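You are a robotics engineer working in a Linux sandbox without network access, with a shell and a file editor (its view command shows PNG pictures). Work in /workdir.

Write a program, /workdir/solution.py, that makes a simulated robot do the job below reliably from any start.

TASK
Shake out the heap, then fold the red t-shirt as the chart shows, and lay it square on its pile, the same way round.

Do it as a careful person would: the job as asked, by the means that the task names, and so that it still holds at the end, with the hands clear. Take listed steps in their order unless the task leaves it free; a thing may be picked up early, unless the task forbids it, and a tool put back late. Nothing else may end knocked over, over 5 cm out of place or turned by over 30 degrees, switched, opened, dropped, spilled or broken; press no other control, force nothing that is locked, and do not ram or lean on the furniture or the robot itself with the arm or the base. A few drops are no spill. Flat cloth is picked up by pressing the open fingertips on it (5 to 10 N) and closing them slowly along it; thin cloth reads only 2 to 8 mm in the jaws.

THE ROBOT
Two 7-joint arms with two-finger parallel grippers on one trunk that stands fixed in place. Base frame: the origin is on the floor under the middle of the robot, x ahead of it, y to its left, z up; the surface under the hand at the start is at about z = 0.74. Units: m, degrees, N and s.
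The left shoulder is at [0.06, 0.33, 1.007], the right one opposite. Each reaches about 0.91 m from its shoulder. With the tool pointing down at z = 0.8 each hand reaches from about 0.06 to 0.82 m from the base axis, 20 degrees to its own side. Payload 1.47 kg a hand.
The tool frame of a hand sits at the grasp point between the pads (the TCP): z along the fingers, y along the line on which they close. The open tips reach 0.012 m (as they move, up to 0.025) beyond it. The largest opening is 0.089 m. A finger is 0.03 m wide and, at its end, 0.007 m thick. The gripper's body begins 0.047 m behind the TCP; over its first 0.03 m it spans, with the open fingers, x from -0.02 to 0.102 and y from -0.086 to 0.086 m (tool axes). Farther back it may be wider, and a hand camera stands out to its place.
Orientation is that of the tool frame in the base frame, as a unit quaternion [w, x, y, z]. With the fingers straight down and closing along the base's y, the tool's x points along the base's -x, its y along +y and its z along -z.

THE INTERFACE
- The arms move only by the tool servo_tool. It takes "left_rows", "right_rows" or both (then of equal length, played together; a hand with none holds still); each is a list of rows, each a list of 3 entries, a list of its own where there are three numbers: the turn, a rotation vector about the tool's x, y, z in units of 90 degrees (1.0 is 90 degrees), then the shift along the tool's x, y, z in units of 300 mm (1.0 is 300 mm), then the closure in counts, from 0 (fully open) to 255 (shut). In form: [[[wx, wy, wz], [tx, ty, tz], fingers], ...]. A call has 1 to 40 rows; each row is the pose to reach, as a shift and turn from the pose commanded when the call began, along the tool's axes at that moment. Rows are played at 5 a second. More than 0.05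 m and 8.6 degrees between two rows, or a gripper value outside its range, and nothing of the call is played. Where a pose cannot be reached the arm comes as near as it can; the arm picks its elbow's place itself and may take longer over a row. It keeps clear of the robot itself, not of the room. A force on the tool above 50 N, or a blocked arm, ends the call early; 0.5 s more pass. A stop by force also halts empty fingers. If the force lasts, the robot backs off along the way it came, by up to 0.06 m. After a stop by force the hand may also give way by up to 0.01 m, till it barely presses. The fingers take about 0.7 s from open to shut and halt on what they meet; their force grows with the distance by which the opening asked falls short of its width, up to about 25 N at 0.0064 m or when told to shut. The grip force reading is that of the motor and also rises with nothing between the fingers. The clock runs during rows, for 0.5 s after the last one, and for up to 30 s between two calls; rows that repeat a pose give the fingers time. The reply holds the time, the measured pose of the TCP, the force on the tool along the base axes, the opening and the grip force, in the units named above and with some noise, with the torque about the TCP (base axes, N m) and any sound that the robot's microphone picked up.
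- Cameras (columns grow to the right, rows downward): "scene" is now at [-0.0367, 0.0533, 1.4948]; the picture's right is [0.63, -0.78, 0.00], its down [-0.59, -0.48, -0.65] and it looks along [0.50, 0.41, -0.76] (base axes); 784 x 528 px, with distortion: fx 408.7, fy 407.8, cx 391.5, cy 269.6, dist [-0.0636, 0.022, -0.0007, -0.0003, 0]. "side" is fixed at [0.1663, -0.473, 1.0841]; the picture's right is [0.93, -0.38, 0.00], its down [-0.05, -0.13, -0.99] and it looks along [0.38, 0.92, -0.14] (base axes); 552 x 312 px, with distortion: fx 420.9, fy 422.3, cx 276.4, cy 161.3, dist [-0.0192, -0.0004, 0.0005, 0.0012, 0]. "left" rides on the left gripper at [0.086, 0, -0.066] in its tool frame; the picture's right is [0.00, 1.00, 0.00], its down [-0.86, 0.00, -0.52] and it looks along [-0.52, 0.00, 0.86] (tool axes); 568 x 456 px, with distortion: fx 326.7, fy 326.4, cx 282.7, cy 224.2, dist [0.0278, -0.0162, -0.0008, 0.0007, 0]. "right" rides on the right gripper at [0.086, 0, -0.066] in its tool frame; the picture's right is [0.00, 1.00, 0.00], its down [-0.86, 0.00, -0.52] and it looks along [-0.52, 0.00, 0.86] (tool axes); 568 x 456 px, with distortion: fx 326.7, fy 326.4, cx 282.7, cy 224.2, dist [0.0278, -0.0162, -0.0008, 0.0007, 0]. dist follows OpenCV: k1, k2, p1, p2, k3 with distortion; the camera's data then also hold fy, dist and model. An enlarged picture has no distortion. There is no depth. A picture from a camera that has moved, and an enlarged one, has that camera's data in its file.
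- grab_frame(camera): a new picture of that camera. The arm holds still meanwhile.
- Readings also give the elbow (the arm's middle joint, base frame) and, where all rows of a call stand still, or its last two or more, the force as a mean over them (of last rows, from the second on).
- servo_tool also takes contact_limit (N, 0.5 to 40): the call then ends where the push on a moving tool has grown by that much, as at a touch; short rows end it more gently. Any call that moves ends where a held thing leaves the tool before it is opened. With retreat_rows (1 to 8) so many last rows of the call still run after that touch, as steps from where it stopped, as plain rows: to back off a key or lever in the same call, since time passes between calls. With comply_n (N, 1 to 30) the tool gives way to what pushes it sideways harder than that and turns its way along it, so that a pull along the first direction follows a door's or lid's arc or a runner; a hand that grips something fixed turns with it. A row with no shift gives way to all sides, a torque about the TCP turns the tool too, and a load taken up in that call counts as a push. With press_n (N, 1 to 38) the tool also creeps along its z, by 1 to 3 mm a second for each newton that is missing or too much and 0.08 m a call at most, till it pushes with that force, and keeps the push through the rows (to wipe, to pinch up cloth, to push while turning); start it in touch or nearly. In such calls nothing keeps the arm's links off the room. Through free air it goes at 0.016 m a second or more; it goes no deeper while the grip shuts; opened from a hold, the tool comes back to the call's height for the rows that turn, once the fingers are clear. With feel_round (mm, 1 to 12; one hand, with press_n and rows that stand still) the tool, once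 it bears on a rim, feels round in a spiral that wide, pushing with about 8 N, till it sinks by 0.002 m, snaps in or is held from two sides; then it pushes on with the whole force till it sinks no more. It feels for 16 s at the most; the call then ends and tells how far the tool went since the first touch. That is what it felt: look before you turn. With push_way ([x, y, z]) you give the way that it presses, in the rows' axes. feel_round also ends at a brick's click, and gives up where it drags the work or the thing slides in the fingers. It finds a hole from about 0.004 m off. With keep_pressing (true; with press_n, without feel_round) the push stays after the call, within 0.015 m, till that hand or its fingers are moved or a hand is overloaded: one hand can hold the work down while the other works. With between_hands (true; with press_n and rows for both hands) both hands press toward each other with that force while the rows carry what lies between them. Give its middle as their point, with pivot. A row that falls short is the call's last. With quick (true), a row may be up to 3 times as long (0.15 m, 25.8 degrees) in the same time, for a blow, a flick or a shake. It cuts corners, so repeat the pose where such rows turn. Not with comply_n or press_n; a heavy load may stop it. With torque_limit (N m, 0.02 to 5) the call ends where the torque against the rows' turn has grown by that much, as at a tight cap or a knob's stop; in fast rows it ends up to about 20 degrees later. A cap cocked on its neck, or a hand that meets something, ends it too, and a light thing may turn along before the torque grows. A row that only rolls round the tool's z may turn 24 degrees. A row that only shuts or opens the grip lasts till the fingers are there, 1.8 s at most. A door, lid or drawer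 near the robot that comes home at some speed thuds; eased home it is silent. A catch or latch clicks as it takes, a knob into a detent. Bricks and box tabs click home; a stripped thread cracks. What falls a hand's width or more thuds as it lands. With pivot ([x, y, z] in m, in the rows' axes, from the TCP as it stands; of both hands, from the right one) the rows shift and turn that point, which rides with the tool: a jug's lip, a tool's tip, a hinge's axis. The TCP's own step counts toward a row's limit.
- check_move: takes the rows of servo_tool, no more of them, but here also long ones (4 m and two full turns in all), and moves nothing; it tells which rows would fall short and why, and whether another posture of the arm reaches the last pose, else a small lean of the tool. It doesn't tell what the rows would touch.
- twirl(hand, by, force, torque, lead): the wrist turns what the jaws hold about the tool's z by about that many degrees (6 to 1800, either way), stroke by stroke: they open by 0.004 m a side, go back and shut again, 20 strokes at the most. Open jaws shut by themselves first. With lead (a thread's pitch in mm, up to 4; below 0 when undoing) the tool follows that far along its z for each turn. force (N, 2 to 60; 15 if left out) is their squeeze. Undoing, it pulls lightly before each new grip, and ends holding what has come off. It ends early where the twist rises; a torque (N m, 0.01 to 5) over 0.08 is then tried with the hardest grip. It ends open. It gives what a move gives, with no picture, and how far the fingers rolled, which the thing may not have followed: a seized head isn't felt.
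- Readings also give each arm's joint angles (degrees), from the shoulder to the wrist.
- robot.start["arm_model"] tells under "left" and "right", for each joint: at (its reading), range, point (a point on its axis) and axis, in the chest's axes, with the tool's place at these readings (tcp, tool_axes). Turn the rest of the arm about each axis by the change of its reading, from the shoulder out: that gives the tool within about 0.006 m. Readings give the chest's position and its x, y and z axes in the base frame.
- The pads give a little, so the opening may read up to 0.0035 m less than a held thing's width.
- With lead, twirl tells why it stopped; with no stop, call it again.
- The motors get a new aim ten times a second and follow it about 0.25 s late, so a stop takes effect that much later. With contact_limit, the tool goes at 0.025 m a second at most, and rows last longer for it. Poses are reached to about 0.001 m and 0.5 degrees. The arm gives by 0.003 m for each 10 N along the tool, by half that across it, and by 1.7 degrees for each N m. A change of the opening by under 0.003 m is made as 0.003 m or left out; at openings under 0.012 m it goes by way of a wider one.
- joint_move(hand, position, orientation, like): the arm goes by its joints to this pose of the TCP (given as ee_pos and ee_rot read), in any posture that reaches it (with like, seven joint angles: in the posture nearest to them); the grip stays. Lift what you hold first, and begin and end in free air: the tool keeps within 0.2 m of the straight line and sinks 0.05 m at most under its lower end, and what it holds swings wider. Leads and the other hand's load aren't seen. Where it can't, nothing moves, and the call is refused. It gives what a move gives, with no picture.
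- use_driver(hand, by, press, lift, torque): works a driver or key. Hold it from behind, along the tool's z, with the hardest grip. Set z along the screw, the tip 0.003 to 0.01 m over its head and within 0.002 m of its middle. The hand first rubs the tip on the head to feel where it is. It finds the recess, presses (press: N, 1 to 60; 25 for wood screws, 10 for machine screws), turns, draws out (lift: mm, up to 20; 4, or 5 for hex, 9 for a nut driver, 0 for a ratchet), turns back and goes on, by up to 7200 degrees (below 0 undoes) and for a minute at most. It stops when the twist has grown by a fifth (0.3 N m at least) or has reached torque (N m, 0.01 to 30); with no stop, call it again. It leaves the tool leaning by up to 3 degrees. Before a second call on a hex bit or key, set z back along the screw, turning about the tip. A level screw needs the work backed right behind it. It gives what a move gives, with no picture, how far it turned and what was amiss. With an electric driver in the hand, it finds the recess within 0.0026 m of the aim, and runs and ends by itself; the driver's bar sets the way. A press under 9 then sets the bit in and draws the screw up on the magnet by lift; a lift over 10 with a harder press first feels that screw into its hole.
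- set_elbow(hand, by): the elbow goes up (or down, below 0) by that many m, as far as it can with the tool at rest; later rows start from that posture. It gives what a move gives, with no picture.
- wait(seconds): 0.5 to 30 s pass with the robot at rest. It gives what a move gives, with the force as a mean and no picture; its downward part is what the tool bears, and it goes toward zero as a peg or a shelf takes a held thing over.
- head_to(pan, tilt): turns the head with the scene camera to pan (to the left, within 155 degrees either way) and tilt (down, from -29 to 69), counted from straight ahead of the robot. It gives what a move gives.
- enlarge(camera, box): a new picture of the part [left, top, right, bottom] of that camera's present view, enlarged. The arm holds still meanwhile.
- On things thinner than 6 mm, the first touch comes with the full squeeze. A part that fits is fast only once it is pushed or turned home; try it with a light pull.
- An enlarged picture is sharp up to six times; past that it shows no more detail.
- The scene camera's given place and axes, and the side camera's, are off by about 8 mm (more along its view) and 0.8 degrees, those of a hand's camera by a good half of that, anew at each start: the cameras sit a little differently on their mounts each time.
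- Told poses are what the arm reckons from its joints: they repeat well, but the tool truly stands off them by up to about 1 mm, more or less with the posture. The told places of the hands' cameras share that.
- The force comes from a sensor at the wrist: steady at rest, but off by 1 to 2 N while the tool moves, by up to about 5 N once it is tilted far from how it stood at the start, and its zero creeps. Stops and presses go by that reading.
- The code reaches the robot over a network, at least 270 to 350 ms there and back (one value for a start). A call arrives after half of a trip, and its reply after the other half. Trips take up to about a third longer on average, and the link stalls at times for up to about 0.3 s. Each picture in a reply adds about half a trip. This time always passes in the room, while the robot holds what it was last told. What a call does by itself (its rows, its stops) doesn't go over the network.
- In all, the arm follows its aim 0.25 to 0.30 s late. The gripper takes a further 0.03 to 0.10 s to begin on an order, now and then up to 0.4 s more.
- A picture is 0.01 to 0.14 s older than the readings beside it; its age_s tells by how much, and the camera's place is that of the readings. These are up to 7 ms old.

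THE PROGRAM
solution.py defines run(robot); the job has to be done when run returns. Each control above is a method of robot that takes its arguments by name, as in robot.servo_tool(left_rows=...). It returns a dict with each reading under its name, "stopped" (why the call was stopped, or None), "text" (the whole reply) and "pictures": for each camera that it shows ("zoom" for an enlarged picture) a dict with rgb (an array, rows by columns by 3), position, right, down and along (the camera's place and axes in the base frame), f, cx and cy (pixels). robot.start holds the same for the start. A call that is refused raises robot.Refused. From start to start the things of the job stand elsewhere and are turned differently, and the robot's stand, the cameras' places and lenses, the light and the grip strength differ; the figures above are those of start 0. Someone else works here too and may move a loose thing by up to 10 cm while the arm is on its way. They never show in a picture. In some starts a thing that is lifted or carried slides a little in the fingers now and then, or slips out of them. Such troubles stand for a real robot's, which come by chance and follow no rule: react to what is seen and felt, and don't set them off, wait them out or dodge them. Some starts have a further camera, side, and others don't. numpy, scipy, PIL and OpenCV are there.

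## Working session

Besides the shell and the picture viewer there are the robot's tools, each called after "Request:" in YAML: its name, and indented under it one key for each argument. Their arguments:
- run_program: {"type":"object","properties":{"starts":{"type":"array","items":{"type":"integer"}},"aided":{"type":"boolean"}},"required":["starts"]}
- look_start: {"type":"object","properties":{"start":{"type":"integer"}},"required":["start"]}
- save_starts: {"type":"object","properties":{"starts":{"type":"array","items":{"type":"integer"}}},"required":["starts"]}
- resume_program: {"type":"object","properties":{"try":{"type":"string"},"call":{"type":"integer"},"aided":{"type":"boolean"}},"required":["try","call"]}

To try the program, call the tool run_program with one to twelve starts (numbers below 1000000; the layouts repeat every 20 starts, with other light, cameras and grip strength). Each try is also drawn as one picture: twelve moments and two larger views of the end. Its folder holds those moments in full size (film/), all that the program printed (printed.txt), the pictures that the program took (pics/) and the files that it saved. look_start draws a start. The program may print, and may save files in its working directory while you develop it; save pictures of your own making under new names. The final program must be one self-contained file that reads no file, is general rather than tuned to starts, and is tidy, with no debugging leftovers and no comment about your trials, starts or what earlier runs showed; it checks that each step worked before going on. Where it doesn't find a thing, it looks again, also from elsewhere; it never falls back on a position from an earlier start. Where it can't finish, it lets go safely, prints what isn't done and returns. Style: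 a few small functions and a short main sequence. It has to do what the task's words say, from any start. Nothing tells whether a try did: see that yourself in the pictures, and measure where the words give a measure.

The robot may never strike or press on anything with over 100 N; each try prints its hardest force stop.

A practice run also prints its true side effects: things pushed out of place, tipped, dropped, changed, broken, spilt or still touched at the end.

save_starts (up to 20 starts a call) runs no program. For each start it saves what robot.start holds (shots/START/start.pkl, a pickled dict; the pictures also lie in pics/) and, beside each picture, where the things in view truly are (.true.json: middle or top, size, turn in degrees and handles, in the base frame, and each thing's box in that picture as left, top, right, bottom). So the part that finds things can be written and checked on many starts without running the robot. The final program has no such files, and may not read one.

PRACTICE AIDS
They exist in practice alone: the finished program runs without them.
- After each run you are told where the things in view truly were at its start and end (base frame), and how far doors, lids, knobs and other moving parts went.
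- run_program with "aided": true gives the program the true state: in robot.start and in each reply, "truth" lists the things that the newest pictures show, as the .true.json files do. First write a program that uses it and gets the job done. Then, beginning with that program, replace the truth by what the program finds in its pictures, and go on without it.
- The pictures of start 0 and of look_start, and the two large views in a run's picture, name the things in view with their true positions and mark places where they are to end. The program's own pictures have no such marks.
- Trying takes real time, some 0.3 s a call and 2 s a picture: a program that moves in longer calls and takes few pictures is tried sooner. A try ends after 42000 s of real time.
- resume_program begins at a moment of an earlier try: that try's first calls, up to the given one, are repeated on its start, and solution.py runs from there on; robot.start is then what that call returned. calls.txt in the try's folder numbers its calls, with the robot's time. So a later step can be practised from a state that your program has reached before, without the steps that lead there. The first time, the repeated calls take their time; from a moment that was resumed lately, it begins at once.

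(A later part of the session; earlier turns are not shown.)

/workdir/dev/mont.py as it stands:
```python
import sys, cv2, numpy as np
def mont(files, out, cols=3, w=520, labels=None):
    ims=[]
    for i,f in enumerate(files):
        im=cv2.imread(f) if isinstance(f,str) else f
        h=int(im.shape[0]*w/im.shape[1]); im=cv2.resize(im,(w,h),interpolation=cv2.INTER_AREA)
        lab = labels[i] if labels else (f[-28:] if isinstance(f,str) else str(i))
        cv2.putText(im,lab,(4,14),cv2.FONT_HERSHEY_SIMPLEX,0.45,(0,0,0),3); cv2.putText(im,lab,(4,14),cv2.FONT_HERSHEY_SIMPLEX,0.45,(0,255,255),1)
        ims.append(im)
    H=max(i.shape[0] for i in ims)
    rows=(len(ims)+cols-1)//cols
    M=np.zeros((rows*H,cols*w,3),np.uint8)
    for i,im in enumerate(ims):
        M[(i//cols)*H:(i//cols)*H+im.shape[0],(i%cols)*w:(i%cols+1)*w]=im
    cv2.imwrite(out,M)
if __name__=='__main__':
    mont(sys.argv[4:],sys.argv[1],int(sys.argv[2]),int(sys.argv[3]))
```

Request:
run_program:
  starts: [200,201,202,203,204,205,206,207,208,209,210,211]

```text
start 200: the program ran to its end; ended at 213 s after 106 calls; force stops 0; side effects: none; picture: runs/019_start200/film.png
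truly, at the start (base frame, m): red t-shirt middle [0.443, 0.434, 0.772], its own corners (two of the hem, then the upper outer ends) [[0.364, 0.43, 0.741], [0.436, 0.439, 0.741], [0.492, 0.336, 0.741], [0.388, 0.511, 0.741]], the middle of its top edge [0.527, 0.412, 0.745], 20% lying open; folded red t-shirt middle [0.465, 0.06, 0.779], turned -86.0 degrees; folded red t-shirt middle [0.477, 0.066, 0.758], turned -89.0 degrees; shirt board middle [0.47, 0.065, 0.746], turned -87.0 degrees
truly, at the end (base frame, m): red t-shirt middle [0.459, 0.061, 0.804], its own corners (two of the hem, then the upper outer ends) [[0.533, 0.105, 0.806], [0.539, 0.011, 0.803], [0.503, 0.09, 0.798], [0.526, 0.064, 0.809]], the middle of its top edge [0.579, 0.074, 0.788], 29% lying open; folded red t-shirt middle [0.465, 0.06, 0.779], turned -86.0 degrees

start 201: the program ran to its end; ended at 211 s after 104 calls; force stops 0; side effects: none; picture: runs/019_start201/film.png
truly, at the start (base frame, m): red t-shirt middle [0.443, 0.434, 0.772], its own corners (two of the hem, then the upper outer ends) [[0.364, 0.43, 0.741], [0.436, 0.439, 0.741], [0.492, 0.336, 0.741], [0.388, 0.511, 0.741]], the middle of its top edge [0.527, 0.412, 0.745], 20% lying open; folded red t-shirt middle [0.392, 0.055, 0.779], turned -74.0 degrees; folded red t-shirt middle [0.402, 0.067, 0.758], turned -77.0 degrees; shirt board middle [0.396, 0.061, 0.746], turned -75.0 degrees
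truly, at the end (base frame, m): red t-shirt middle [0.391, 0.053, 0.804], its own corners (two of the hem, then the upper outer ends) [[0.454, 0.122, 0.794], [0.476, 0.033, 0.795], [0.406, 0.042, 0.797], [0.447, 0.038, 0.813]], the middle of its top edge [0.511, 0.078, 0.783], 29% lying open; folded red t-shirt middle [0.392, 0.055, 0.779], turned -74.0 degrees

start 202: the program ran to its end; ended at 221 s after 107 calls; force stops 0; side effects: none; picture: runs/019_start202/film.png
truly, at the start (base frame, m): red t-shirt middle [0.443, 0.434, 0.772], its own corners (two of the hem, then the upper outer ends) [[0.364, 0.43, 0.741], [0.436, 0.439, 0.741], [0.492, 0.336, 0.741], [0.388, 0.511, 0.741]], the middle of its top edge [0.527, 0.412, 0.745], 20% lying open; folded red t-shirt middle [0.457, 0.074, 0.779], turned -86.0 degrees; folded red t-shirt middle [0.469, 0.08, 0.758], turned -89.0 degrees; shirt board middle [0.462, 0.079, 0.746], turned -88.0 degrees
truly, at the end (base frame, m): red t-shirt middle [0.452, 0.077, 0.803], its own corners (two of the hem, then the upper outer ends) [[0.533, 0.108, 0.801], [0.522, 0.035, 0.805], [0.498, 0.107, 0.802], [0.505, 0.077, 0.809]], the middle of its top edge [0.574, 0.085, 0.786], 29% lying open; folded red t-shirt middle [0.457, 0.074, 0.779], turned -86.0 degrees

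start 203: the program ran to its end; ended at 265 s after 124 calls; force stops 0; side effects: none; picture: runs/019_start203/film.png
truly, at the start (base frame, m): red t-shirt middle [0.437, 0.416, 0.772], its own corners (two of the hem, then the upper outer ends) [[0.516, 0.421, 0.741], [0.444, 0.412, 0.741], [0.387, 0.514, 0.741], [0.492, 0.339, 0.741]], the middle of its top edge [0.353, 0.438, 0.745], 20% lying open; folded red t-shirt middle [0.352, 0.03, 0.779], turned -89.0 degrees; folded red t-shirt middle [0.362, 0.034, 0.758], turned -92.0 degrees; shirt board middle [0.358, 0.035, 0.746], turned -90.0 degrees
truly, at the end (base frame, m): red t-shirt middle [0.352, 0.029, 0.802], its own corners (two of the hem, then the upper outer ends) [[0.423, 0.059, 0.798], [0.415, -0.034, 0.809], [0.411, 0.064, 0.8], [0.391, 0.003, 0.807]], the middle of its top edge [0.47, 0.023, 0.788], 29% lying open; folded red t-shirt middle [0.352, 0.03, 0.779], turned -89.0 degrees

start 204: the program ran to its end; ended at 295 s after 139 calls; force stops 0; side effects: none; picture: runs/019_start204/film.png
truly, at the start (base frame, m): red t-shirt middle [0.437, 0.416, 0.772], its own corners (two of the hem, then the upper outer ends) [[0.516, 0.42, 0.741], [0.444, 0.411, 0.741], [0.388, 0.514, 0.741], [0.492, 0.339, 0.741]], the middle of its top edge [0.353, 0.438, 0.745], 20% lying open; folded red t-shirt middle [0.466, 0.052, 0.779], turned -91.0 degrees; folded red t-shirt middle [0.476, 0.054, 0.758], turned -94.0 degrees; shirt board middle [0.471, 0.057, 0.746], turned -93.0 degrees
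truly, at the end (base frame, m): red t-shirt middle [0.456, 0.057, 0.805], its own corners (two of the hem, then the upper outer ends) [[0.526, 0.1, 0.801], [0.529, 0.036, 0.793], [0.507, 0.067, 0.804], [0.484, 0.072, 0.816]], the middle of its top edge [0.579, 0.067, 0.79], 29% lying open; folded red t-shirt middle [0.466, 0.052, 0.779], turned -91.0 degrees

start 205: the program ran to its end; ended at 216 s after 105 calls; force stops 0; side effects: none; picture: runs/019_start205/film.png
truly, at the start (base frame, m): red t-shirt middle [0.443, 0.434, 0.772], its own corners (two of the hem, then the upper outer ends) [[0.364, 0.43, 0.741], [0.436, 0.439, 0.741], [0.492, 0.336, 0.741], [0.388, 0.511, 0.741]], the middle of its top edge [0.527, 0.412, 0.745], 20% lying open; folded red t-shirt middle [0.455, 0.039, 0.779], turned -94.0 degrees; folded red t-shirt middle [0.465, 0.039, 0.758], turned -97.0 degrees; shirt board middle [0.46, 0.044, 0.746], turned -95.0 degrees
truly, at the end (base frame, m): red t-shirt middle [0.45, 0.043, 0.804], its own corners (two of the hem, then the upper outer ends) [[0.514, 0.075, 0.795], [0.527, -0.014, 0.795], [0.482, 0.048, 0.797], [0.49, 0.039, 0.811]], the middle of its top edge [0.573, 0.026, 0.783], 30% lying open; folded red t-shirt middle [0.455, 0.039, 0.779], turned -94.0 degrees

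start 206: the program ran to its end; ended at 261 s after 128 calls; force stops 0; side effects: none; picture: runs/019_start206/film.png
truly, at the start (base frame, m): red t-shirt middle [0.437, 0.416, 0.772], its own corners (two of the hem, then the upper outer ends) [[0.516, 0.42, 0.741], [0.444, 0.411, 0.741], [0.388, 0.514, 0.741], [0.492, 0.339, 0.741]], the middle of its top edge [0.353, 0.438, 0.745], 20% lying open; folded red t-shirt middle [0.403, 0.077, 0.779], turned -106.0 degrees; folded red t-shirt middle [0.413, 0.078, 0.758], turned -108.0 degrees; shirt board middle [0.41, 0.08, 0.746], turned -107.0 degrees
truly, at the end (base frame, m): red t-shirt middle [0.394, 0.077, 0.801], its own corners (two of the hem, then the upper outer ends) [[0.487, 0.078, 0.802], [0.439, -0.028, 0.797], [0.456, 0.071, 0.8], [0.414, 0.037, 0.799]], the middle of its top edge [0.517, 0.056, 0.789], 32% lying open; folded red t-shirt middle [0.403, 0.077, 0.779], turned -106.0 degrees

start 207: the program ran to its end; ended at 255 s after 129 calls; force stops 0; side effects: none; picture: runs/019_start207/film.png
truly, at the start (base frame, m): red t-shirt middle [0.443, 0.434, 0.772], its own corners (two of the hem, then the upper outer ends) [[0.364, 0.43, 0.741], [0.436, 0.439, 0.741], [0.492, 0.336, 0.741], [0.388, 0.511, 0.741]], the middle of its top edge [0.527, 0.412, 0.745], 20% lying open; folded red t-shirt middle [0.456, 0.071, 0.779], turned -63.0 degrees; folded red t-shirt middle [0.463, 0.076, 0.758], turned -66.0 degrees; shirt board middle [0.458, 0.077, 0.746], turned -65.0 degrees
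truly, at the end (base frame, m): red t-shirt middle [0.44, 0.066, 0.802], its own corners (two of the hem, then the upper outer ends) [[0.478, 0.153, 0.791], [0.533, -0.01, 0.77], [0.469, 0.108, 0.798], [0.496, 0.055, 0.805]], the middle of its top edge [0.556, 0.136, 0.787], 34% lying open; folded red t-shirt middle [0.456, 0.071, 0.779], turned -63.0 degrees

start 208: the program ran to its end; ended at 268 s after 129 calls; force stops 0; side effects: none; picture: runs/019_start208/film.png
truly, at the start (base frame, m): red t-shirt middle [0.437, 0.416, 0.772], its own corners (two of the hem, then the upper outer ends) [[0.516, 0.42, 0.741], [0.444, 0.411, 0.741], [0.388, 0.514, 0.741], [0.492, 0.339, 0.741]], the middle of its top edge [0.353, 0.438, 0.745], 20% lying open; folded red t-shirt middle [0.482, 0.077, 0.779], turned -101.0 degrees; folded red t-shirt middle [0.491, 0.075, 0.758], turned -104.0 degrees; shirt board middle [0.488, 0.081, 0.746], turned -102.0 degrees
truly, at the end (base frame, m): red t-shirt middle [0.48, 0.075, 0.803], its own corners (two of the hem, then the upper outer ends) [[0.574, 0.094, 0.797], [0.542, 0.01, 0.793], [0.532, 0.068, 0.794], [0.506, 0.051, 0.811]], the middle of its top edge [0.598, 0.047, 0.784], 31% lying open; folded red t-shirt middle [0.482, 0.077, 0.779], turned -101.0 degrees

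start 209: the program ran to its end; ended at 219 s after 110 calls; force stops 0; side effects: none; picture: runs/019_start209/film.png
truly, at the start (base frame, m): red t-shirt middle [0.443, 0.434, 0.772], its own corners (two of the hem, then the upper outer ends) [[0.364, 0.43, 0.741], [0.436, 0.439, 0.741], [0.492, 0.336, 0.741], [0.388, 0.511, 0.741]], the middle of its top edge [0.527, 0.412, 0.745], 20% lying open; folded red t-shirt middle [0.391, 0.067, 0.779], turned -83.0 degrees; folded red t-shirt middle [0.402, 0.077, 0.758], turned -85.0 degrees; shirt board middle [0.395, 0.072, 0.746], turned -84.0 degrees
truly, at the end (base frame, m): red t-shirt middle [0.384, 0.068, 0.803], its own corners (two of the hem, then the upper outer ends) [[0.424, 0.126, 0.802], [0.459, 0.031, 0.796], [0.421, 0.105, 0.803], [0.439, 0.043, 0.804]], the middle of its top edge [0.518, 0.065, 0.776], 31% lying open; folded red t-shirt middle [0.391, 0.067, 0.779], turned -83.0 degrees

start 210: the program ran to its end; ended at 265 s after 131 calls; force stops 0; side effects: none; picture: runs/019_start210/film.png
truly, at the start (base frame, m): red t-shirt middle [0.437, 0.416, 0.772], its own corners (two of the hem, then the upper outer ends) [[0.516, 0.421, 0.741], [0.444, 0.412, 0.741], [0.387, 0.514, 0.741], [0.492, 0.339, 0.741]], the middle of its top edge [0.353, 0.438, 0.745], 20% lying open; folded red t-shirt middle [0.474, 0.077, 0.779], turned -92.0 degrees; folded red t-shirt middle [0.484, 0.077, 0.758], turned -95.0 degrees; shirt board middle [0.48, 0.081, 0.746], turned -94.0 degrees
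truly, at the end (base frame, m): red t-shirt middle [0.466, 0.079, 0.804], its own corners (two of the hem, then the upper outer ends) [[0.545, 0.129, 0.796], [0.532, 0.028, 0.794], [0.499, 0.108, 0.797], [0.518, 0.094, 0.807]], the middle of its top edge [0.591, 0.062, 0.791], 29% lying open; folded red t-shirt middle [0.474, 0.077, 0.779], turned -92.0 degrees

start 211: the program ran to its end; ended at 211 s after 102 calls; force stops 0; side effects: none; picture: runs/019_start211/film.png
truly, at the start (base frame, m): red t-shirt middle [0.443, 0.434, 0.772], its own corners (two of the hem, then the upper outer ends) [[0.364, 0.43, 0.741], [0.436, 0.439, 0.741], [0.492, 0.336, 0.741], [0.388, 0.511, 0.741]], the middle of its top edge [0.527, 0.412, 0.745], 20% lying open; folded red t-shirt middle [0.381, 0.058, 0.779], turned -99.0 degrees; folded red t-shirt middle [0.39, 0.055, 0.758], turned -102.0 degrees; shirt board middle [0.386, 0.062, 0.746], turned -101.0 degrees
truly, at the end (base frame, m): red t-shirt middle [0.382, 0.061, 0.802], its own corners (two of the hem, then the upper outer ends) [[0.461, 0.122, 0.791], [0.449, -0.029, 0.795], [0.419, 0.048, 0.794], [0.421, 0.018, 0.807]], the middle of its top edge [0.503, 0.042, 0.779], 30% lying open; folded red t-shirt middle [0.38, 0.058, 0.779], turned -99.0 degrees
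```

```bash
cd /workdir; cat runs/019_start207/printed.txt | cut -c1-300 | head; ls runs/019_start207 runs/019_start207/pics | head -60 | tr '\n' ' '; cat dev/ld.py; tail -5 runs/019_start207/calls.txt | cut -c1-200; grep -il "stop" runs/019_*/calls.txt; wc -c runs/019_*/printed.txt
```

```text
runs/019_start207: calls.txt film film.png pics printed.txt solution.py  runs/019_start207/pics: 000_left.json 000_left.png 000_right.json 000_right.png 000_scene.json 000_scene.png 000_side.json 000_side.png 005_left.json 005_left.png 007_left.json 007_left.png 010_left.json 010_left.png 012_left.json 012_left.png 035_left.json 035_left.png 050_left.json 050_left.png 061_left.json 061_left.png 074_left.json 074_left.png 085_left.json 085_left.png 095_left.json 095_left.png 103_left.json 103_left.png 114_left.json 114_left.png 125_left.json 125_left.png 127_left.json 127_left.png 129_left.json 129_left.png 132_left.json 132_left.png 155_left.json 155_left.png 157_left.json 157_left.png 160_left.json 160_left.png """Loads the dev program's functions and real pictures."""
import sys, json, glob, os; sys.path.insert(0,'/workdir/dev')
from mont import mont
_d=os.getcwd(); os.chdir('/tmp')
exec(''.join(open(f'/workdir/dev/p/{f}.py').read() for f in ('a_motion','b_sight','c_job','z_dev','v'))); os.chdir(_d)
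def load(f):
    p=json.load(open(f[:-4]+'.json')); p={k:(np.array(v) if isinstance(v,list) else v) for k,v in p.items()}; p['rgb']=cv2.imread(f)[:,:,::-1].copy(); return p
def top(p,h=0.006,skew=(0,0)): return rectify(p,np.dstack([PLAN,np.full(PLAN.shape[:2],TABLE+h)]),skew)
def show(im): return np.ascontiguousarray(im[::-1,::-1,::-1])
125 249.8 s grab_frame
126 251.8 s servo_tool
127 252.0 s grab_frame
128 254.3 s servo_tool
129 254.6 s grab_frame
0 runs/019_start200/printed.txt
0 runs/019_start201/printed.txt
0 runs/019_start202/printed.txt
0 runs/019_start203/printed.txt
0 runs/019_start204/printed.txt
0 runs/019_start205/printed.txt
0 runs/019_start206/printed.txt
0 runs/019_start207/printed.txt
0 runs/019_start208/printed.txt
0 runs/019_start209/printed.txt
0 runs/019_start210/printed.txt
0 runs/019_start211/printed.txt
0 total
```

```bash
cd /workdir; ls; ls runs | tail -20; cmp solution.py dev/old/final1.py && echo same; ls runs/019_start207 runs/019_start207/pics | head -100; tail -15 runs/019_start207/calls.txt
```

```text
__pycache__
dev
log.txt
pics
runs
shots
solution.py
start0
018_start1007
018_start1009
018_start1011
018_start1014
018_start1016
018_start1018
018_start1020
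018_start1027
019_start200
019_start201
019_start202
019_start203
019_start204
019_start205
019_start206
019_start207
019_start208
019_start209
019_start210
019_start211
same
runs/019_start207:
calls.txt
film
film.png
pics
printed.txt
solution.py

runs/019_start207/pics:
000_left.json
000_left.png
000_right.json
000_right.png
000_scene.json
000_scene.png
000_side.json
000_side.png
005_left.json
005_left.png
007_left.json
007_left.png
010_left.json
010_left.png
012_left.json
012_left.png
035_left.json
035_left.png
050_left.json
050_left.png
061_left.json
061_left.png
074_left.json
074_left.png
085_left.json
085_left.png
095_left.json
095_left.png
103_left.json
103_left.png
114_left.json
114_left.png
125_left.json
125_left.png
127_left.json
127_left.png
129_left.json
129_left.png
132_left.json
132_left.png
155_left.json
155_left.png
157_left.json
157_left.png
160_left.json
160_left.png
115 234.9 s servo_tool
116 236.2 s servo_tool
117 237.5 s servo_tool
118 238.8 s servo_tool
119 240.0 s servo_tool
120 241.3 s servo_tool
121 242.6 s servo_tool
122 243.9 s servo_tool
123 246.9 s servo_tool
124 249.6 s servo_tool
125 249.8 s grab_frame
126 251.8 s servo_tool
127 252.0 s grab_frame
128 254.3 s servo_tool
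129 254.6 s grab_frame
```

```bash
cd /workdir; cat solution.py
```

```text
"""Shake out a heaped t-shirt, fold it as the chart shows and lay it on its pile."""
from collections import namedtuple
from contextlib import suppress

import cv2
import numpy as np
from scipy import ndimage, optimize
from scipy.spatial.transform import Rotation, Slerp

HANDS = ('left', 'right')
SIGN = {'left': 1, 'right': -1}
SHOULDER = {'left': np.array([0.06, 0.33, 1.007]), 'right': np.array([0.06, -0.33, 1.007])}
TABLE = 0.74
DOWN = Rotation.from_euler('x', 180, degrees=True)
# The wrist's distance from the fingertips, and the least and most it may be from the shoulder.
WRIST, WRIST_REACH = 0.26, (0.24, 0.69)
# The gripper's opening, and how far its tips reach beyond the TCP, at these closures.
GRIP_COUNTS = [255, 210, 170, 130, 80, 0]
GRIP_GAP = [0.0, 0.0155, 0.0296, 0.0435, 0.061, 0.089]
GRIP_TIP = [0.0245, 0.0253, 0.0249, 0.0237, 0.0208, 0.0122]

Pose = namedtuple('Pose', 'tip rot gap')


class Setback(Exception):
    """A step did not go as planned."""


def unit(angle):
    return np.array([np.cos(np.radians(angle)), np.sin(np.radians(angle))])


def bearing(vector):
    return float(np.degrees(np.arctan2(vector[1], vector[0])))


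def wrap(angle, period=360):
    return (angle + period / 2) % period - period / 2


def norm(vector):
    return np.linalg.norm(vector, axis=-1)


# ---------------------------------------------------------------- moving

def leaning(toward, angle):
    """The turn that swings downward fingers by angle toward that bearing."""
    return Rotation.from_rotvec(np.r_[unit(toward - 90), 0] * angle, degrees=True)


def radial(hand, xy):
    return bearing(xy[:2] - SHOULDER[hand][:2])


def lean_needed(hand, tip, rot=DOWN):
    """How far the fingers must lean away from the shoulder (or toward it, below 0) for the wrist to reach."""
    leans = np.array(sorted(range(-30, 76), key=abs))
    wrists = tip - leaning(radial(hand, tip), leans[:, None]).apply(rot.apply([0, 0, WRIST]))
    reach = norm(wrists - SHOULDER[hand])
    return leans[np.argmin(np.abs(reach - np.clip(reach, *WRIST_REACH)))]


def clear_of_left_arm(tip, rot):
    """Leans the right hand so that its wrist keeps off the left arm's foot."""
    to_foot = SHOULDER['left'] - tip + rot.apply([0, 0, WRIST])
    room = norm([*to_foot[:2], min(to_foot[2] + 0.2, 0)])
    return leaning(bearing(to_foot), np.degrees(max(0.215 - room, 0) / WRIST)) * rot


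def pose(hand, xy, height, heading, gap=0.0, toward=0.0, lean=0.0):
    """Fingertips at height over the table, the camera's side at heading, leaning as asked and as reach needs."""
    tip = np.r_[xy, TABLE + height]
    rot = leaning(toward, lean) * Rotation.from_euler('z', heading, degrees=True) * DOWN
    rot = leaning(radial(hand, tip), lean_needed(hand, tip, rot)) * rot
    if hand == 'right':
        rot = clear_of_left_arm(tip, rot)
    across, along = np.abs(rot.as_matrix()[2, :2])
    return Pose(tip + [0, 0, 0.011 * across + (gap / 2 + 0.007) * along], rot, gap)


def above(hand, x, y, height, gap=0.0, lean=0.0):
    """An easy pose for the arm over that point, leaning to the left if asked."""
    xy = np.array([x, y])
    return pose(hand, xy, height, radial(hand, xy), gap, 90, lean)


def tcp(p):
    return p.tip - p.rot.apply([0, 0, np.interp(p.gap, GRIP_GAP, GRIP_TIP)])


def shifted(p, by, gap=None):
    return Pose(p.tip + by, p.rot, p.gap if gap is None else gap)


class Arms:
    """Plays paths given in the base frame and keeps track of the commanded poses."""

    def __init__(self, robot):
        self.robot, self.state = robot, robot.start
        self.at = {hand: Pose(None, None, GRIP_GAP[-1]) for hand in HANDS}
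        self.resync(HANDS)

    def measured(self, hand):
        rot, gap = Rotation.from_quat(np.roll(self.state[hand + '_ee_rot'], -1)), self.at[hand].gap
        return Pose(self.state[hand + '_ee_pos'] + rot.apply([0, 0, np.interp(gap, GRIP_GAP, GRIP_TIP)]), rot, gap)

    def resync(self, hands):
        self.at.update({hand: self.measured(hand) for hand in hands})

    def force(self, hand):
        return np.array(self.state[hand + '_ft_force'])

    def holds(self, hand):
        return self.at[hand].gap == 0 and 0.0004 < self.state[hand + '_opening'] < 0.028

    def jump(self, hand, goal):
        """Goes to the goal by the joints, ending with the elbow up."""
        self.state = self.robot.joint_move(hand=hand, position=tcp(goal).tolist(), orientation=np.roll(goal.rot.as_quat(), 1).tolist(),
                                           like=[-20 * SIGN[hand], -20, 0, 100, 0, 80, 0])
        self.resync([hand])

    def raise_elbows(self):
        for hand in HANDS:
            if abs(self.state[hand + '_joint angles'][2]) > 30:
                with suppress(self.robot.Refused):
                    self.jump(hand, self.at[hand])

    def steps(self, legs, speed):
        """Cuts legs ({hand: Pose}, optionally with 'speed' or 'rows') into rows of 0.2 s."""
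        now = {hand: self.at[hand] for hand in HANDS if any(hand in leg for leg in legs)}
        path = []
        for leg in legs:
            goal = {hand: leg.get(hand, now[hand]) for hand in now}
            length = max(max(norm(tcp(goal[h]) - tcp(now[h])), 0.34 * (goal[h].rot * now[h].rot.inv()).magnitude())
                         for h in now)
            count = max(leg.get('rows', 1), int(np.ceil(5 * length / leg.get('speed', speed))))
            turns = {h: Slerp([0, 1], Rotation.concatenate([now[h].rot, goal[h].rot])) for h in now}
            path += [{h: Pose(now[h].tip * (1 - t) + goal[h].tip * t, turns[h](t), now[h].gap * (1 - t) + goal[h].gap * t)
                      for h in now} for t in np.arange(1, count + 1) / count]
            now = goal
        return path

    def move(self, *legs, speed=0.22):
        path = self.steps(legs, speed)
        for first in range(0, len(path), 40):
            self.play(path[first:first + 40])

    def play(self, path):
        call = {}
        for hand in path[0]:
            poses = [self.at[hand]] + [step[hand] for step in path]
            back = poses[0].rot.inv()
            call[hand + '_rows'] = [[((back * p.rot).as_rotvec(degrees=True) / 90).tolist(),
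                                     (back.apply(tcp(p) - tcp(poses[0])) / 0.3).tolist(),
                                     round(float(np.interp(p.gap, GRIP_GAP, GRIP_COUNTS)))] for p in poses[1:]]
            if any(norm(tcp(a) - tcp(b)) > 0.0495 or (a.rot * b.rot.inv()).magnitude() > 0.148 for a, b in zip(poses, poses[1:])):
                call['quick'] = True
        self.state = self.robot.servo_tool(**call)
        self.at.update(path[-1])
        astray = max(norm(self.measured(hand).tip - self.at[hand].tip) for hand in path[0]) > 0.025
        self.resync([hand for hand in path[0] if self.state['stopped'] or astray or self.at[hand].tip[2] > TABLE + 0.1])
        if self.state['stopped'] or astray:
            raise Setback(self.state['stopped'] or 'a move fell short')

    def feel_down(self, poses):
        """Lowers the hands from these poses in small steps till each bears on something; gives poses that press with about 8 N."""
        free = {hand: self.force(hand)[2] for hand in poses}
        for _ in range(16):
            self.move({**poses, 'rows': 2})
            push = {hand: self.force(hand)[2] - free[hand] for hand in poses}
            poses = {hand: shifted(p, [0, 0, np.clip((push[hand] - 8) / 3000, -0.0025, 0.006)]) for hand, p in poses.items()}
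            if min(push.values()) > 1.5:
                return poses
        raise Setback('nothing is felt under the fingers')


# ---------------------------------------------------------------- seeing

# Pictures are mapped onto this grid of points on the table.
CELL = 0.002
PLAN = np.dstack(np.meshgrid(np.arange(0.12, 0.86, CELL), np.arange(-0.2, 1.0, CELL), indexing='ij'))
# The hand camera's place from the fingertips, in tool axes.
CAMERA = np.array([0.086, 0.0, -0.09])
PARKED = pose('right', np.array([0.4, -0.22]), 0.33, 20, GRIP_GAP[-1])
FOLDED = np.array([0.22, 0.18])
# Half the shirt's outline (neck, shoulder, cuff, armpit, hem), as (down from the collar, out from the middle).
HALF_OUTLINE = np.array([(0.0, 0.047), (0.035, 0.125), (0.105, 0.228), (0.188, 0.176), (0.168, 0.15), (0.425, 0.15)])
HEM = HALF_OUTLINE[-1]
OUTLINE = np.vstack([[(0.014, 0.0)], HALF_OUTLINE, HALF_OUTLINE[::-1] * [1, -1]])


class Frame(namedtuple('Frame', 'origin angle')):
    """A place and direction on the table; its own points are (along, to the left)."""

    def world(self, points):
        return self.origin + np.asarray(points) @ [unit(self.angle), unit(self.angle + 90)]

    def own(self, points):
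        return (points - self.origin) @ np.transpose([unit(self.angle), unit(self.angle + 90)])


def project(picture, points, skew=(0.0, 0.0)):
    """Pixels of base-frame points; skew is the error of the camera's aim."""
    local = (points - picture['position']) @ np.transpose([picture['right'], picture['down'], picture['along']])
    local = local @ Rotation.from_rotvec([*skew, 0]).as_matrix()
    flat = np.clip(local[..., :2] / np.maximum(local[..., 2:], 1e-3), -1.5, 1.5)
    k1, k2 = picture.get('dist', (0, 0))[:2]
    r2 = np.sum(flat ** 2, -1, keepdims=True)
    return flat * (1 + k1 * r2 + k2 * r2 ** 2) * [picture['f'], picture.get('fy', picture['f'])] + [picture['cx'], picture['cy']]


def rectify(picture, points, skew=(0.0, 0.0)):
    pixels = project(picture, points, skew).astype(np.float32)
    return cv2.remap(picture['rgb'], pixels, None, cv2.INTER_LINEAR)


def colours(image, blur=0.6):
    return np.moveaxis(cv2.GaussianBlur(image.astype(np.float32), (0, 0), blur), -1, 0)


def red_cloth(image):
    """The mask of the red cloth with the print that it encloses."""
    r, g, b = colours(image)
    red = ndimage.binary_opening((r > 1.9 * g + 3) & (g < 1.45 * b + 6))
    return ndimage.binary_fill_holes(ndimage.binary_closing(red))


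def pieces(mask):
    labels, count = ndimage.label(mask)
    return [labels == k for k in range(1, count + 1) if np.sum(labels == k) * CELL ** 2 > 0.004]


def border(mask):
    """The outer edge of a mask as points on the table, anticlockwise."""
    cells = max(cv2.findContours(mask.astype(np.uint8), cv2.RETR_EXTERNAL, cv2.CHAIN_APPROX_NONE)[0], key=len)[:, 0]
    return ndimage.gaussian_filter1d(PLAN[cells[:, 1], cells[:, 0]], 1.0, axis=0, mode='wrap')


def area_of(polygon):
    cells = (polygon - PLAN[0, 0])[:, ::-1] / CELL
    return cv2.fillPoly(np.zeros(PLAN.shape[:2], np.uint8), [np.round(cells * 16).astype(np.int32)], 1, shift=4) > 0


def depth(mask):
    """Signed distance from the mask's edge, above 0 inside."""
    return CELL * (ndimage.distance_transform_edt(mask) - ndimage.distance_transform_edt(~mask))


def sample(field, points):
    return ndimage.map_coordinates(field, ((points - PLAN[0, 0]) / CELL).T, order=1, mode='nearest')


def along(polygon, step=0.006):
    return np.vstack([np.linspace(a, b, max(int(norm(b - a) / step), 1), endpoint=False)
                      for a, b in zip(polygon, np.roll(polygon, -1, 0))])


def fit_outline(mask, points, guess):
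    """The frame in which these points of the outline best follow the mask's edge."""
    field = depth(mask)
    best = optimize.least_squares(lambda p: sample(field, Frame(p[:2], p[2]).world(points)), [*guess.origin, guess.angle],
                                  x_scale=[1, 1, 300], loss='cauchy', f_scale=0.004, diff_step=1e-3).x
    return Frame(best[:2], best[2])


def edge_from(mask, frame, point, way):
    """Where the cloth ends when going that way from the point, all in the frame's own terms."""
    ray = point + np.arange(0, 0.5, 0.001)[:, None] * unit(way)
    inside = ray[sample(mask * 1.0, frame.world(ray)) > 0.5]
    if not len(inside):
        raise Setback('the shirt is not where it was laid')
    return inside[-1]


def corners(edge, arm=18):
    """Indices of the edge's convex corners, and the angle at every point."""
    ahead, behind = np.roll(edge, -arm, 0) - edge, np.roll(edge, arm, 0) - edge
    angle = np.degrees(np.arctan2(behind[:, 1], behind[:, 0]) - np.arctan2(ahead[:, 1], ahead[:, 0])) % 360
    return np.flatnonzero((angle == ndimage.minimum_filter1d(angle, arm, mode='wrap')) & (angle < 135)), angle


def find_hem(edge):
    """The two square corners with a straight edge of the hem's length between them, if they show."""
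    best, found = 0.9, None
    indices = corners(edge)[0]
    for i in indices:
        ring = np.roll(edge, -i, 0)
        for j in (indices - i) % len(edge):
            if not 0.2 < norm(ring[j] - ring[0]) < 0.33 or j > len(edge) / 2:
                continue
            own = Frame(ring[0], bearing(ring[j] - ring[0])).own(ring)
            slants = [bearing(own[-k]) - 90 for k in (25, 55)] + [bearing(own[(j + k) % len(own)] - own[j]) - 90 for k in (25, 55)]
            misfit = abs(own[j, 0] - 2 * HEM[1]) / 0.06 + np.abs(own[:j, 1]).max() / 0.04 + np.abs(slants).sum() / 80
            if misfit < best:
                best, found = misfit, (ring[0], ring[j])
    return found


def find_ends(edge, toward=None):
    """The outermost corner (toward that bearing, if given) and the corner farthest from it."""
    sharpness = np.clip(135 - corners(edge)[1], 0, 60) * 0.0004
    score = norm(edge[:, None] - edge) + sharpness
    first = np.argmax(sharpness + (score.max(1) if toward is None else edge @ unit(toward)))
    return edge[[first, np.argmax(score[first])]]


def find_cuffs(edge, hem):
    """The outermost point on either side, away from the hem."""
    own = Frame(hem[0], bearing(hem[1] - hem[0])).own(edge)
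    return edge[[np.argmax(own[:, 0] * side + (own[:, 1] > 0.17)) for side in (-1, 1)]]


def rectangle(frame, size):
    return frame.world(np.array([(1, 1), (-1, 1), (-1, -1), (1, -1)]) * size / 2)


def square_up(mask, angle):
    """Middle frame and size of the smallest rectangle, lying about that way, that holds all but the mask's fringes."""
    def box(frame):
        low, high = np.percentile(frame.own(PLAN[mask]), [1, 99], axis=0)
        return Frame(frame.world((low + high) / 2), frame.angle), (high - low) / 0.98

    return min((box(Frame(np.zeros(2), angle + turn)) for turn in np.arange(-10, 10.1, 0.5)), key=lambda found: np.prod(found[1]))


class Pile(namedtuple('Pile', 'frame size height')):
    """The top shirt of the pile; the frame points to its collar."""

    def clearance(self):
        return -depth(area_of(rectangle(self.frame, self.size)))


def find_ball(image, area):
    """The middle of the print's yellow ball within that area, or None."""
    g, b = colours(image, 1.0)[1:]
    yellow = (g - b) * ndimage.binary_erosion(area, iterations=7)
    peak = np.unravel_index(np.argmax(yellow), yellow.shape)
    ball = (yellow > 0.6 * yellow[peak]) & (norm(PLAN - PLAN[peak]) < 0.025)
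    return PLAN[ball].mean(0) if g[peak] > 1.6 * b[peak] + 10 and 20 < ball.sum() < 200 else None


def folded_shirt(image, near):
    """Frame (toward the collar), size and print's ball of the nearest neat folded shirt lying face up, or None."""
< truncated lines 345-634 >
... + 0.02 * unit(line - 90), height - 0.08, line)
    hold.carry(high, *[low, high] * 3, {'rows': 2}, speed=0.7)
    return hold


def shake_by_ends(arms, eyes, spots):
    """Shakes the shirt by two ends and lays it away from the robot, so that the part that hung lowest lies open."""
    line = CUFF_TRACK.angle + 90
    hold = lift_and_shake(arms, spots, END_PINCH, line, 0.46, 0.45)
    path = ((0.0, 0.0, 0.36), (0.0, 0.0, 0.3), (0.17, 0.03, 0.14), (0.27, 0.07, 0.03))
    hold.carry(*[hold.both(CUFF_TRACK.world((s, left + hold.width / 2)), height, line) for s, left, height in path], speed=0.3)
    let_go(arms, gap=0.05)


def turn_round(arms, eyes, cuffs):
    """Lays the cuffs down past each other, takes each with the other hand and shakes again: the other face comes up."""
    hold = Hold(arms, cuffs, END_PINCH)
    hold.carry(hold.both(hold.middle(), 0.12, hold.line),
               {'left': above('left', 0.54, 0.6, 0.42), 'right': above('right', 0.42, 0.28, 0.42)},
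               {'left': above('left', 0.6, 0.53, 0.4), 'right': above('right', 0.34, 0.38, 0.3, lean=35)},
               {'left': above('left', 0.6, 0.48, 0.2), 'right': above('right', 0.32, 0.45, 0.012, lean=35)}, speed=0.3)
    let_go(arms, ['right'], gap=0.05)
    arms.move({'right': PARKED, 'speed': 0.5}, {'left': above('left', 0.6, 0.36, 0.1)}, {'left': above('left', 0.6, 0.28, 0.012)})
    let_go(arms, ['left'], gap=0.05)
    mask = eyes.shirt()
    edge = border(mask)
    spots = dict(zip(HANDS, end_spots(mask, [edge[np.argmin(norm(edge - beyond))] for beyond in ((0.27, 0.48), (0.63, 0.23))])))
    if not within_reach(spots, eyes.pile):
        raise Setback('the cuffs are out of reach')
    shake_by_ends(arms, eyes, spots)


def folding_place(pile):
    """Where the spread shirt keeps clear of the pile and both hands reach its ends."""
    off_pile = pile.clearance()
    places = [Frame(np.array([0.235, y]), -16.0) for y in np.arange(0.45, 0.56, 0.005)]
    return next((place for place in places if sample(off_pile, place.world(along(OUTLINE))).min() > 0.05), places[-1])


def lay_by_hem(arms, eyes, spots):
    """Shakes the shirt by its hem, lets the collar touch down and lays it away from the robot."""
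    place = folding_place(eyes.pile)
    hold = lift_and_shake(arms, spots, EDGE_PINCH, place.angle + 90, 0.52, 0.275)
    high, *rest = [hold.both(place.world((s, 0)), height, place.angle + 90)
                   for s, height in ((-0.01, 0.46), (-0.01, 0.4), (0.2, 0.19), (0.35, 0.045), (HEM[0] - EDGE_PINCH.depth, 0.0065))]
    hold.carry(high, {'rows': 2}, *rest, speed=0.25)
    let_go(arms, sweep=0.035 * unit(place.angle))


def trail(arms, eyes, spots):
    """Shakes the shirt by one end and draws it out where both hands reach it."""
    Hold(arms, spots, END_PINCH)
    trail_out(arms, 'left')


def hem_steps(eyes, mask, last):
    """If the hem and both sleeves lie open: laying by the hem where that ends face down, else turning round."""
    edge = border(mask)
    hem = find_hem(edge)
    if hem is None:
        return []
    spots, cuffs = hem_spots(hem), find_cuffs(edge, hem)
    if norm(cuffs[0] - cuffs[1]) < LONG_ENOUGH:
        return []
    hem_is_near = assign(spots)['left'] is spots[0]
    if last is turn_round or hem_is_near == eyes.face_up(mask, hem):
        return [(lay_by_hem, assign(spots))]
    return [(turn_round, assign(end_spots(mask, cuffs)))]


def choose_step(eyes, mask, last, stuck):
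    """The best step within reach toward a flat, face-down shirt, and the spots to hold for it.

    Shaken each time by the corner that hung lowest and the one farthest from it, a shirt soon hangs by its cuffs.
    """
    edge, shaken = border(mask), last in (shake_by_ends, turn_round)
    options = hem_steps(eyes, mask, last) if shaken or (last is lay_by_hem and not stuck) else []
    ends = find_ends(edge, CUFF_TRACK.angle + 180 if shaken else None)
    if not stuck and (not shaken or norm(ends[0] - ends[1]) > LONG_ENOUGH):
        options.append((shake_by_ends, assign(end_spots(mask, ends))))
    outermost = edge[np.argsort(-norm(edge - edge.mean(0)))][::8]
    options += [(trail, {'left': spot}) for spot in end_spots(mask, [ends[0], *outermost])]
    for step, spots in options:
        if within_reach(spots, eyes.pile):
            return step, spots
    raise Setback('the shirt is out of reach')


def flat_frame(eyes, mask, slack):
    """The shirt's frame if it lies spread out, face down, at the folding place; else None."""
    outline, place = along(OUTLINE), folding_place(eyes.pile)
    frame = fit_outline(mask, outline, place)
    lacking = -sample(depth(mask), frame.world(outline[np.abs(outline[:, 1]) <= HEM[1]])).min()
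    cover = mask[area_of(frame.world(OUTLINE))].mean()
    flat = lacking < slack and cover > 0.9 and norm(frame.origin - place.origin) < 0.05
    return frame if flat and not eyes.face_up(mask, frame.world([HEM * [1, -1], HEM])) else None


def spread(arms, eyes, tangled):
    """Shakes the shirt out till it lies flat and face down; gives its frame and mask."""
    last, stalls, lays = None, 2 * tangled, 0
    while arms.state['time'] < PATIENCE:
        mask = eyes.shirt()
        frame = flat_frame(eyes, mask, 0.02 + 0.005 * lays) if last is lay_by_hem else None
        if frame:
            return frame, mask
        step, spots = choose_step(eyes, mask, last, stalls >= 2)
        stalls = 0 if step is trail else stalls + (step is last) * (2 if step is lay_by_hem else 0.5)
        lays += step is lay_by_hem
        last = step if attempt(step, arms, eyes, spots) else None
        stalls += last is None
    raise Setback('the shirt does not lie flat')


# ---------------------------------------------------------------- folding

# How far from the middle the sides are folded, at the chest and at the hem.
SIDE_LINE, HEM_LINE = 0.086, 0.071
STRIP = np.array([HEM[0], FOLDED[1]])
# How far from its shoulder the right hand can pinch with its wrist still well above the pile.
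FARTHEST = 0.871


def fold_over(hold, goal, rise, height, sweep, line):
    """Carries the held edge in an arc to the goal and lets go."""
    start = hold.middle()
    hold.carry(*[hold.both(start + (goal - start) * (1 - np.cos(t)) / 2, 0.003 + (height - 0.003) * t / np.pi + rise * np.sin(t),
                           hold.line + wrap(line - hold.line) * t / np.pi) for t in np.linspace(0, np.pi, 7)[1:]], speed=0.2)
    let_go(hold.arms, hold.hands, sweep=sweep)


def fold_in(arms, pile, frame, edge, goal, height):
    """Pinches the shirt's side, clear of the pile, and folds that point of its edge over to the goal (both in the frame's terms)."""
    side = np.sign(edge[1])
    spot = Spot(frame.world(edge), frame.angle - 90 * side)
    pinch = EDGE_PINCH._replace(depth=EDGE_PINCH.depth + np.clip(0.063 - sample(pile.clearance(), spot.xy[None])[0], 0, 0.02))
    hold = Hold(arms, {'left': spot}, pinch)
    goal = frame.world(np.add(goal, [0, side * pinch.depth]))
    fold_over(hold, goal, 0.01 + norm(goal - hold.middle()) / 4, height, (pinch.depth + 0.003) * unit(spot.inward), hold.line)


def chest_width(mask, frame, side):
    """How far the cloth reaches to that side of the middle at the height of the sleeves."""
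    return np.median([abs(edge_from(mask, frame, (s, 0.0), 90 * side)[1]) for s in np.arange(0.08, 0.19, 0.02)])


def next_flap(mask, frame, side, line):
    """The cuff, or after it the hem's corner, if it still lies out on that side, with its goal and the height there."""
    width = chest_width(mask, frame, side)
    if width > line + 0.04:
        cuff = edge_from(mask, frame, (0.118, 0.0), 90 * side)
        return cuff, (cuff[0], 2 * side * line - cuff[1]), 0.011 - 0.002 * side
    own = frame.own(border(mask))
    corner = edge_from(mask, frame, (own[np.argmax(own @ [1, side]), 0] - 0.017, 0.0), 90 * side)
    if abs(corner[1]) > SIDE_LINE:
        hem = edge_from(mask, frame, (0.3, 0.0), 0)[0]
        return corner, (hem - 0.017, 2 * side * HEM_LINE - corner[1]), 0.009
    return None


def fold_sides(arms, eyes, frame, mask):
    """Folds each side in with its sleeve; the second fold makes up for half of what the first is off."""
    line = SIDE_LINE
    for side in (1, -1):
        outline = frame.own(border(mask))[::3]
        for _ in range(4):
            flap = next_flap(mask, frame, side, line)
            if flap is None:
                break
            attempt(fold_in, arms, eyes.pile, frame, *flap)
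            mask = eyes.shirt()
            frame = fit_outline(mask, outline[outline[:, 1] * side < 0.05], frame)
        line += np.clip((SIDE_LINE + 0.001 - chest_width(mask, frame, side)) / 2, -0.004, 0.004)
    return frame.angle, mask


def folded_frame(mask, angle, size):
    """The shirt's middle frame if it is folded to about that size with nothing sticking out, else None."""
    frame, found = square_up(mask, angle)
    out = (np.abs(frame.own(PLAN[mask])) - found / 2).max(0)
    return frame if np.abs(found - size).max() < 0.025 and out.max() < 0.02 else None


def far_corners(mask, frame):
    """Spots on the folded shirt's far edge, near both its corners."""
    own = frame.own(PLAN[mask])
    right, left = np.percentile(own[own[:, 0] > own[:, 0].max() - 0.07, 1], [1, 99])
    return {hand: Spot(frame.world(edge_from(mask, frame, (0.0, out), 0)), frame.angle + 180)
            for hand, out in zip(HANDS, (left - 0.022, right + 0.022))}


def draw_nearer(arms, frame, mask, by):
    """Draws the hem a little toward the right hand, whose arm would else have to lie on the pile."""
    hem, way = frame.own(PLAN[mask])[:, 0].max(), unit(frame.angle - 90)
    hold = Hold(arms, {'left': Spot(frame.world(edge_from(mask, frame, (hem - 0.03, 0.0), -90)), frame.angle + 90)}, EDGE_PINCH)
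    hold.carry(hold.both(hold.middle() + by * way, 0.007, hold.line), speed=0.08)
    let_go(arms, hold.hands, sweep=(EDGE_PINCH.depth + 0.003) * way)


def hem_to_collar(arms, frame, mask):
    collar = frame.own(PLAN[mask])[:, 0].min()
    hold = Hold(arms, far_corners(mask, frame), STRIP_PINCH)
    goal = frame.world((collar + 0.036 + STRIP_PINCH.depth, frame.own(hold.middle())[1]))
    hold.splay = 22.0
    fold_over(hold, goal, 0.14, 0.018, -0.02 * unit(frame.angle), 2 * frame.angle + 180 - hold.line)


def fold_hem(arms, eyes, angle, mask):
    """Folds the hem up to the collar, again if the shirt still lies as it did; gives the way it lies."""
    for _ in range(5):
        frame = folded_frame(mask, angle, STRIP)
        if frame is None:
            raise Setback('the sides are not folded in neatly')
        angle, reach = frame.angle, norm(far_corners(mask, frame)['right'].xy - SHOULDER['right'][:2])
        if reach > FARTHEST:
            attempt(draw_nearer, arms, frame, mask, min(reach - FARTHEST + 0.02, 0.04))
        elif attempt(hem_to_collar, arms, frame, mask):
            return angle
        mask = eyes.shirt()
        if folded_frame(mask, angle, FOLDED):
            return angle
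    raise Setback('the hem is not folded up')


# ---------------------------------------------------------------- laying on the pile

def turn_onto_pile(arms, pile, frame, mask):
    """Lifts the packet by its fold, lets the collar touch down at the pile's far edge and lays it toward the robot."""
    collar = frame.own(PLAN[mask])[:, 0].min()
    hold = Hold(arms, far_corners(mask, frame), PACKET_PINCH)
    start, inward = hold.middle(), -unit(frame.angle)
    held = frame.own(start)
    hang, line = held[0] - collar, pile.frame.angle + 180 - hold.line + frame.angle
    track = Frame(pile.frame.world((-held[0], held[1])), line - 90)

    def leg(s, height):
        return hold.both(track.world((s, 0.0)), pile.height + height, line)

    hold.carry(hold.both(start + 0.015 * inward, 0.07, hold.line), hold.both(start + 0.08 * inward, 0.19, hold.line),
               hold.both(start + 0.1 * inward, 0.31, hold.line), leg(hang + 0.01, hang + 0.055), {'rows': 2})
    hold.carry(leg(hang + 0.01, hang + 0.005), leg(0.58 * hang, 0.78 * hang), leg(0.2 * hang, 0.38 * hang), leg(0.0, 0.035), speed=0.16)
    arms.feel_down(leg(0.0, 0.03))
    let_go(arms, gap=0.04, sweep=-0.035 * unit(track.angle))


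def lay_on_pile(arms, eyes, angle):
    """Turns the packet over onto the pile, again if it still lies folded on the table."""
    for _ in range(3):
        eyes.find_pile()
        mask = eyes.shirt((0.36, 0.42), 0.5, 0.012)
        frame = folded_frame(mask, angle, FOLDED)
        if frame is None:
            raise Setback('the shirt is not folded neatly')
        if attempt(turn_onto_pile, arms, eyes.pile, frame, mask) or eyes.loose_shirt() is None:
            return
    raise Setback('the shirt is not on its pile')


def stands_out(eyes, side):
    """How far anything stands out of that side of the shirt on the pile."""
    up, out = (eyes.pile.frame.own(border(eyes.top_of_pile(side))) * [1, side]).T
    out = out[(np.abs(up) < 0.09) & (out > 0)]
    return out.max() - max(np.median(out), eyes.pile.size[1] / 2)


def lies_square(eyes):
    """Whether a neat shirt lies on top of the pile, print up, the same way round and true to its edges."""
    pile, mask = eyes.pile, eyes.top_of_pile(0)
    edges = np.percentile(pile.frame.own(PLAN[mask]), [0.3, 99.7], axis=0)
    ball = find_ball(eyes.image, mask)
    return (ball is not None and pile.frame.own(ball)[0] < 0 and np.abs(np.abs(edges) - pile.size / 2).max() < 0.023
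            and max(stands_out(eyes, 1), stands_out(eyes, -1)) < 0.015)


def take_off_pile(arms, eyes):
    """Lifts a badly laid shirt back onto the table."""
    Hold(arms, {'left': Spot(eyes.pile.frame.origin, 90.0)}, Pinch(0.05, 0.025, eyes.pile.height + 0.025, 0))
    trail_out(arms, 'left')
    eyes.find_pile()


# ---------------------------------------------------------------- the job

def get_ready(arms, eyes):
    arms.jump('right', PARKED)
    arms.jump('left', eyes.viewpoint(np.array([0.4, 0.2]), 0.62))
    eyes.find_pile()


def run(robot):
    arms = Arms(robot)
    eyes = Eyes(arms)
    laid = False
    for again in range(3):
        try:
            if eyes.pile is None:
                get_ready(arms, eyes)
            if laid and eyes.loose_shirt() is None:
                take_off_pile(arms, eyes)
            laid = False
            frame, mask = spread(arms, eyes, tangled=again > 0)
            angle, mask = fold_sides(arms, eyes, frame, mask)
            angle = fold_hem(arms, eyes, angle, mask)
            lay_on_pile(arms, eyes, angle)
            laid = True
            if lies_square(eyes):
                return
            trouble = 'it is not neat and square'
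        except (Setback, robot.Refused) as why:
            trouble = why
            put_down(arms)
        if arms.state['time'] > PATIENCE / 2:
            break
    print('Not done: the shirt does not lie folded on its pile;', trouble)
```

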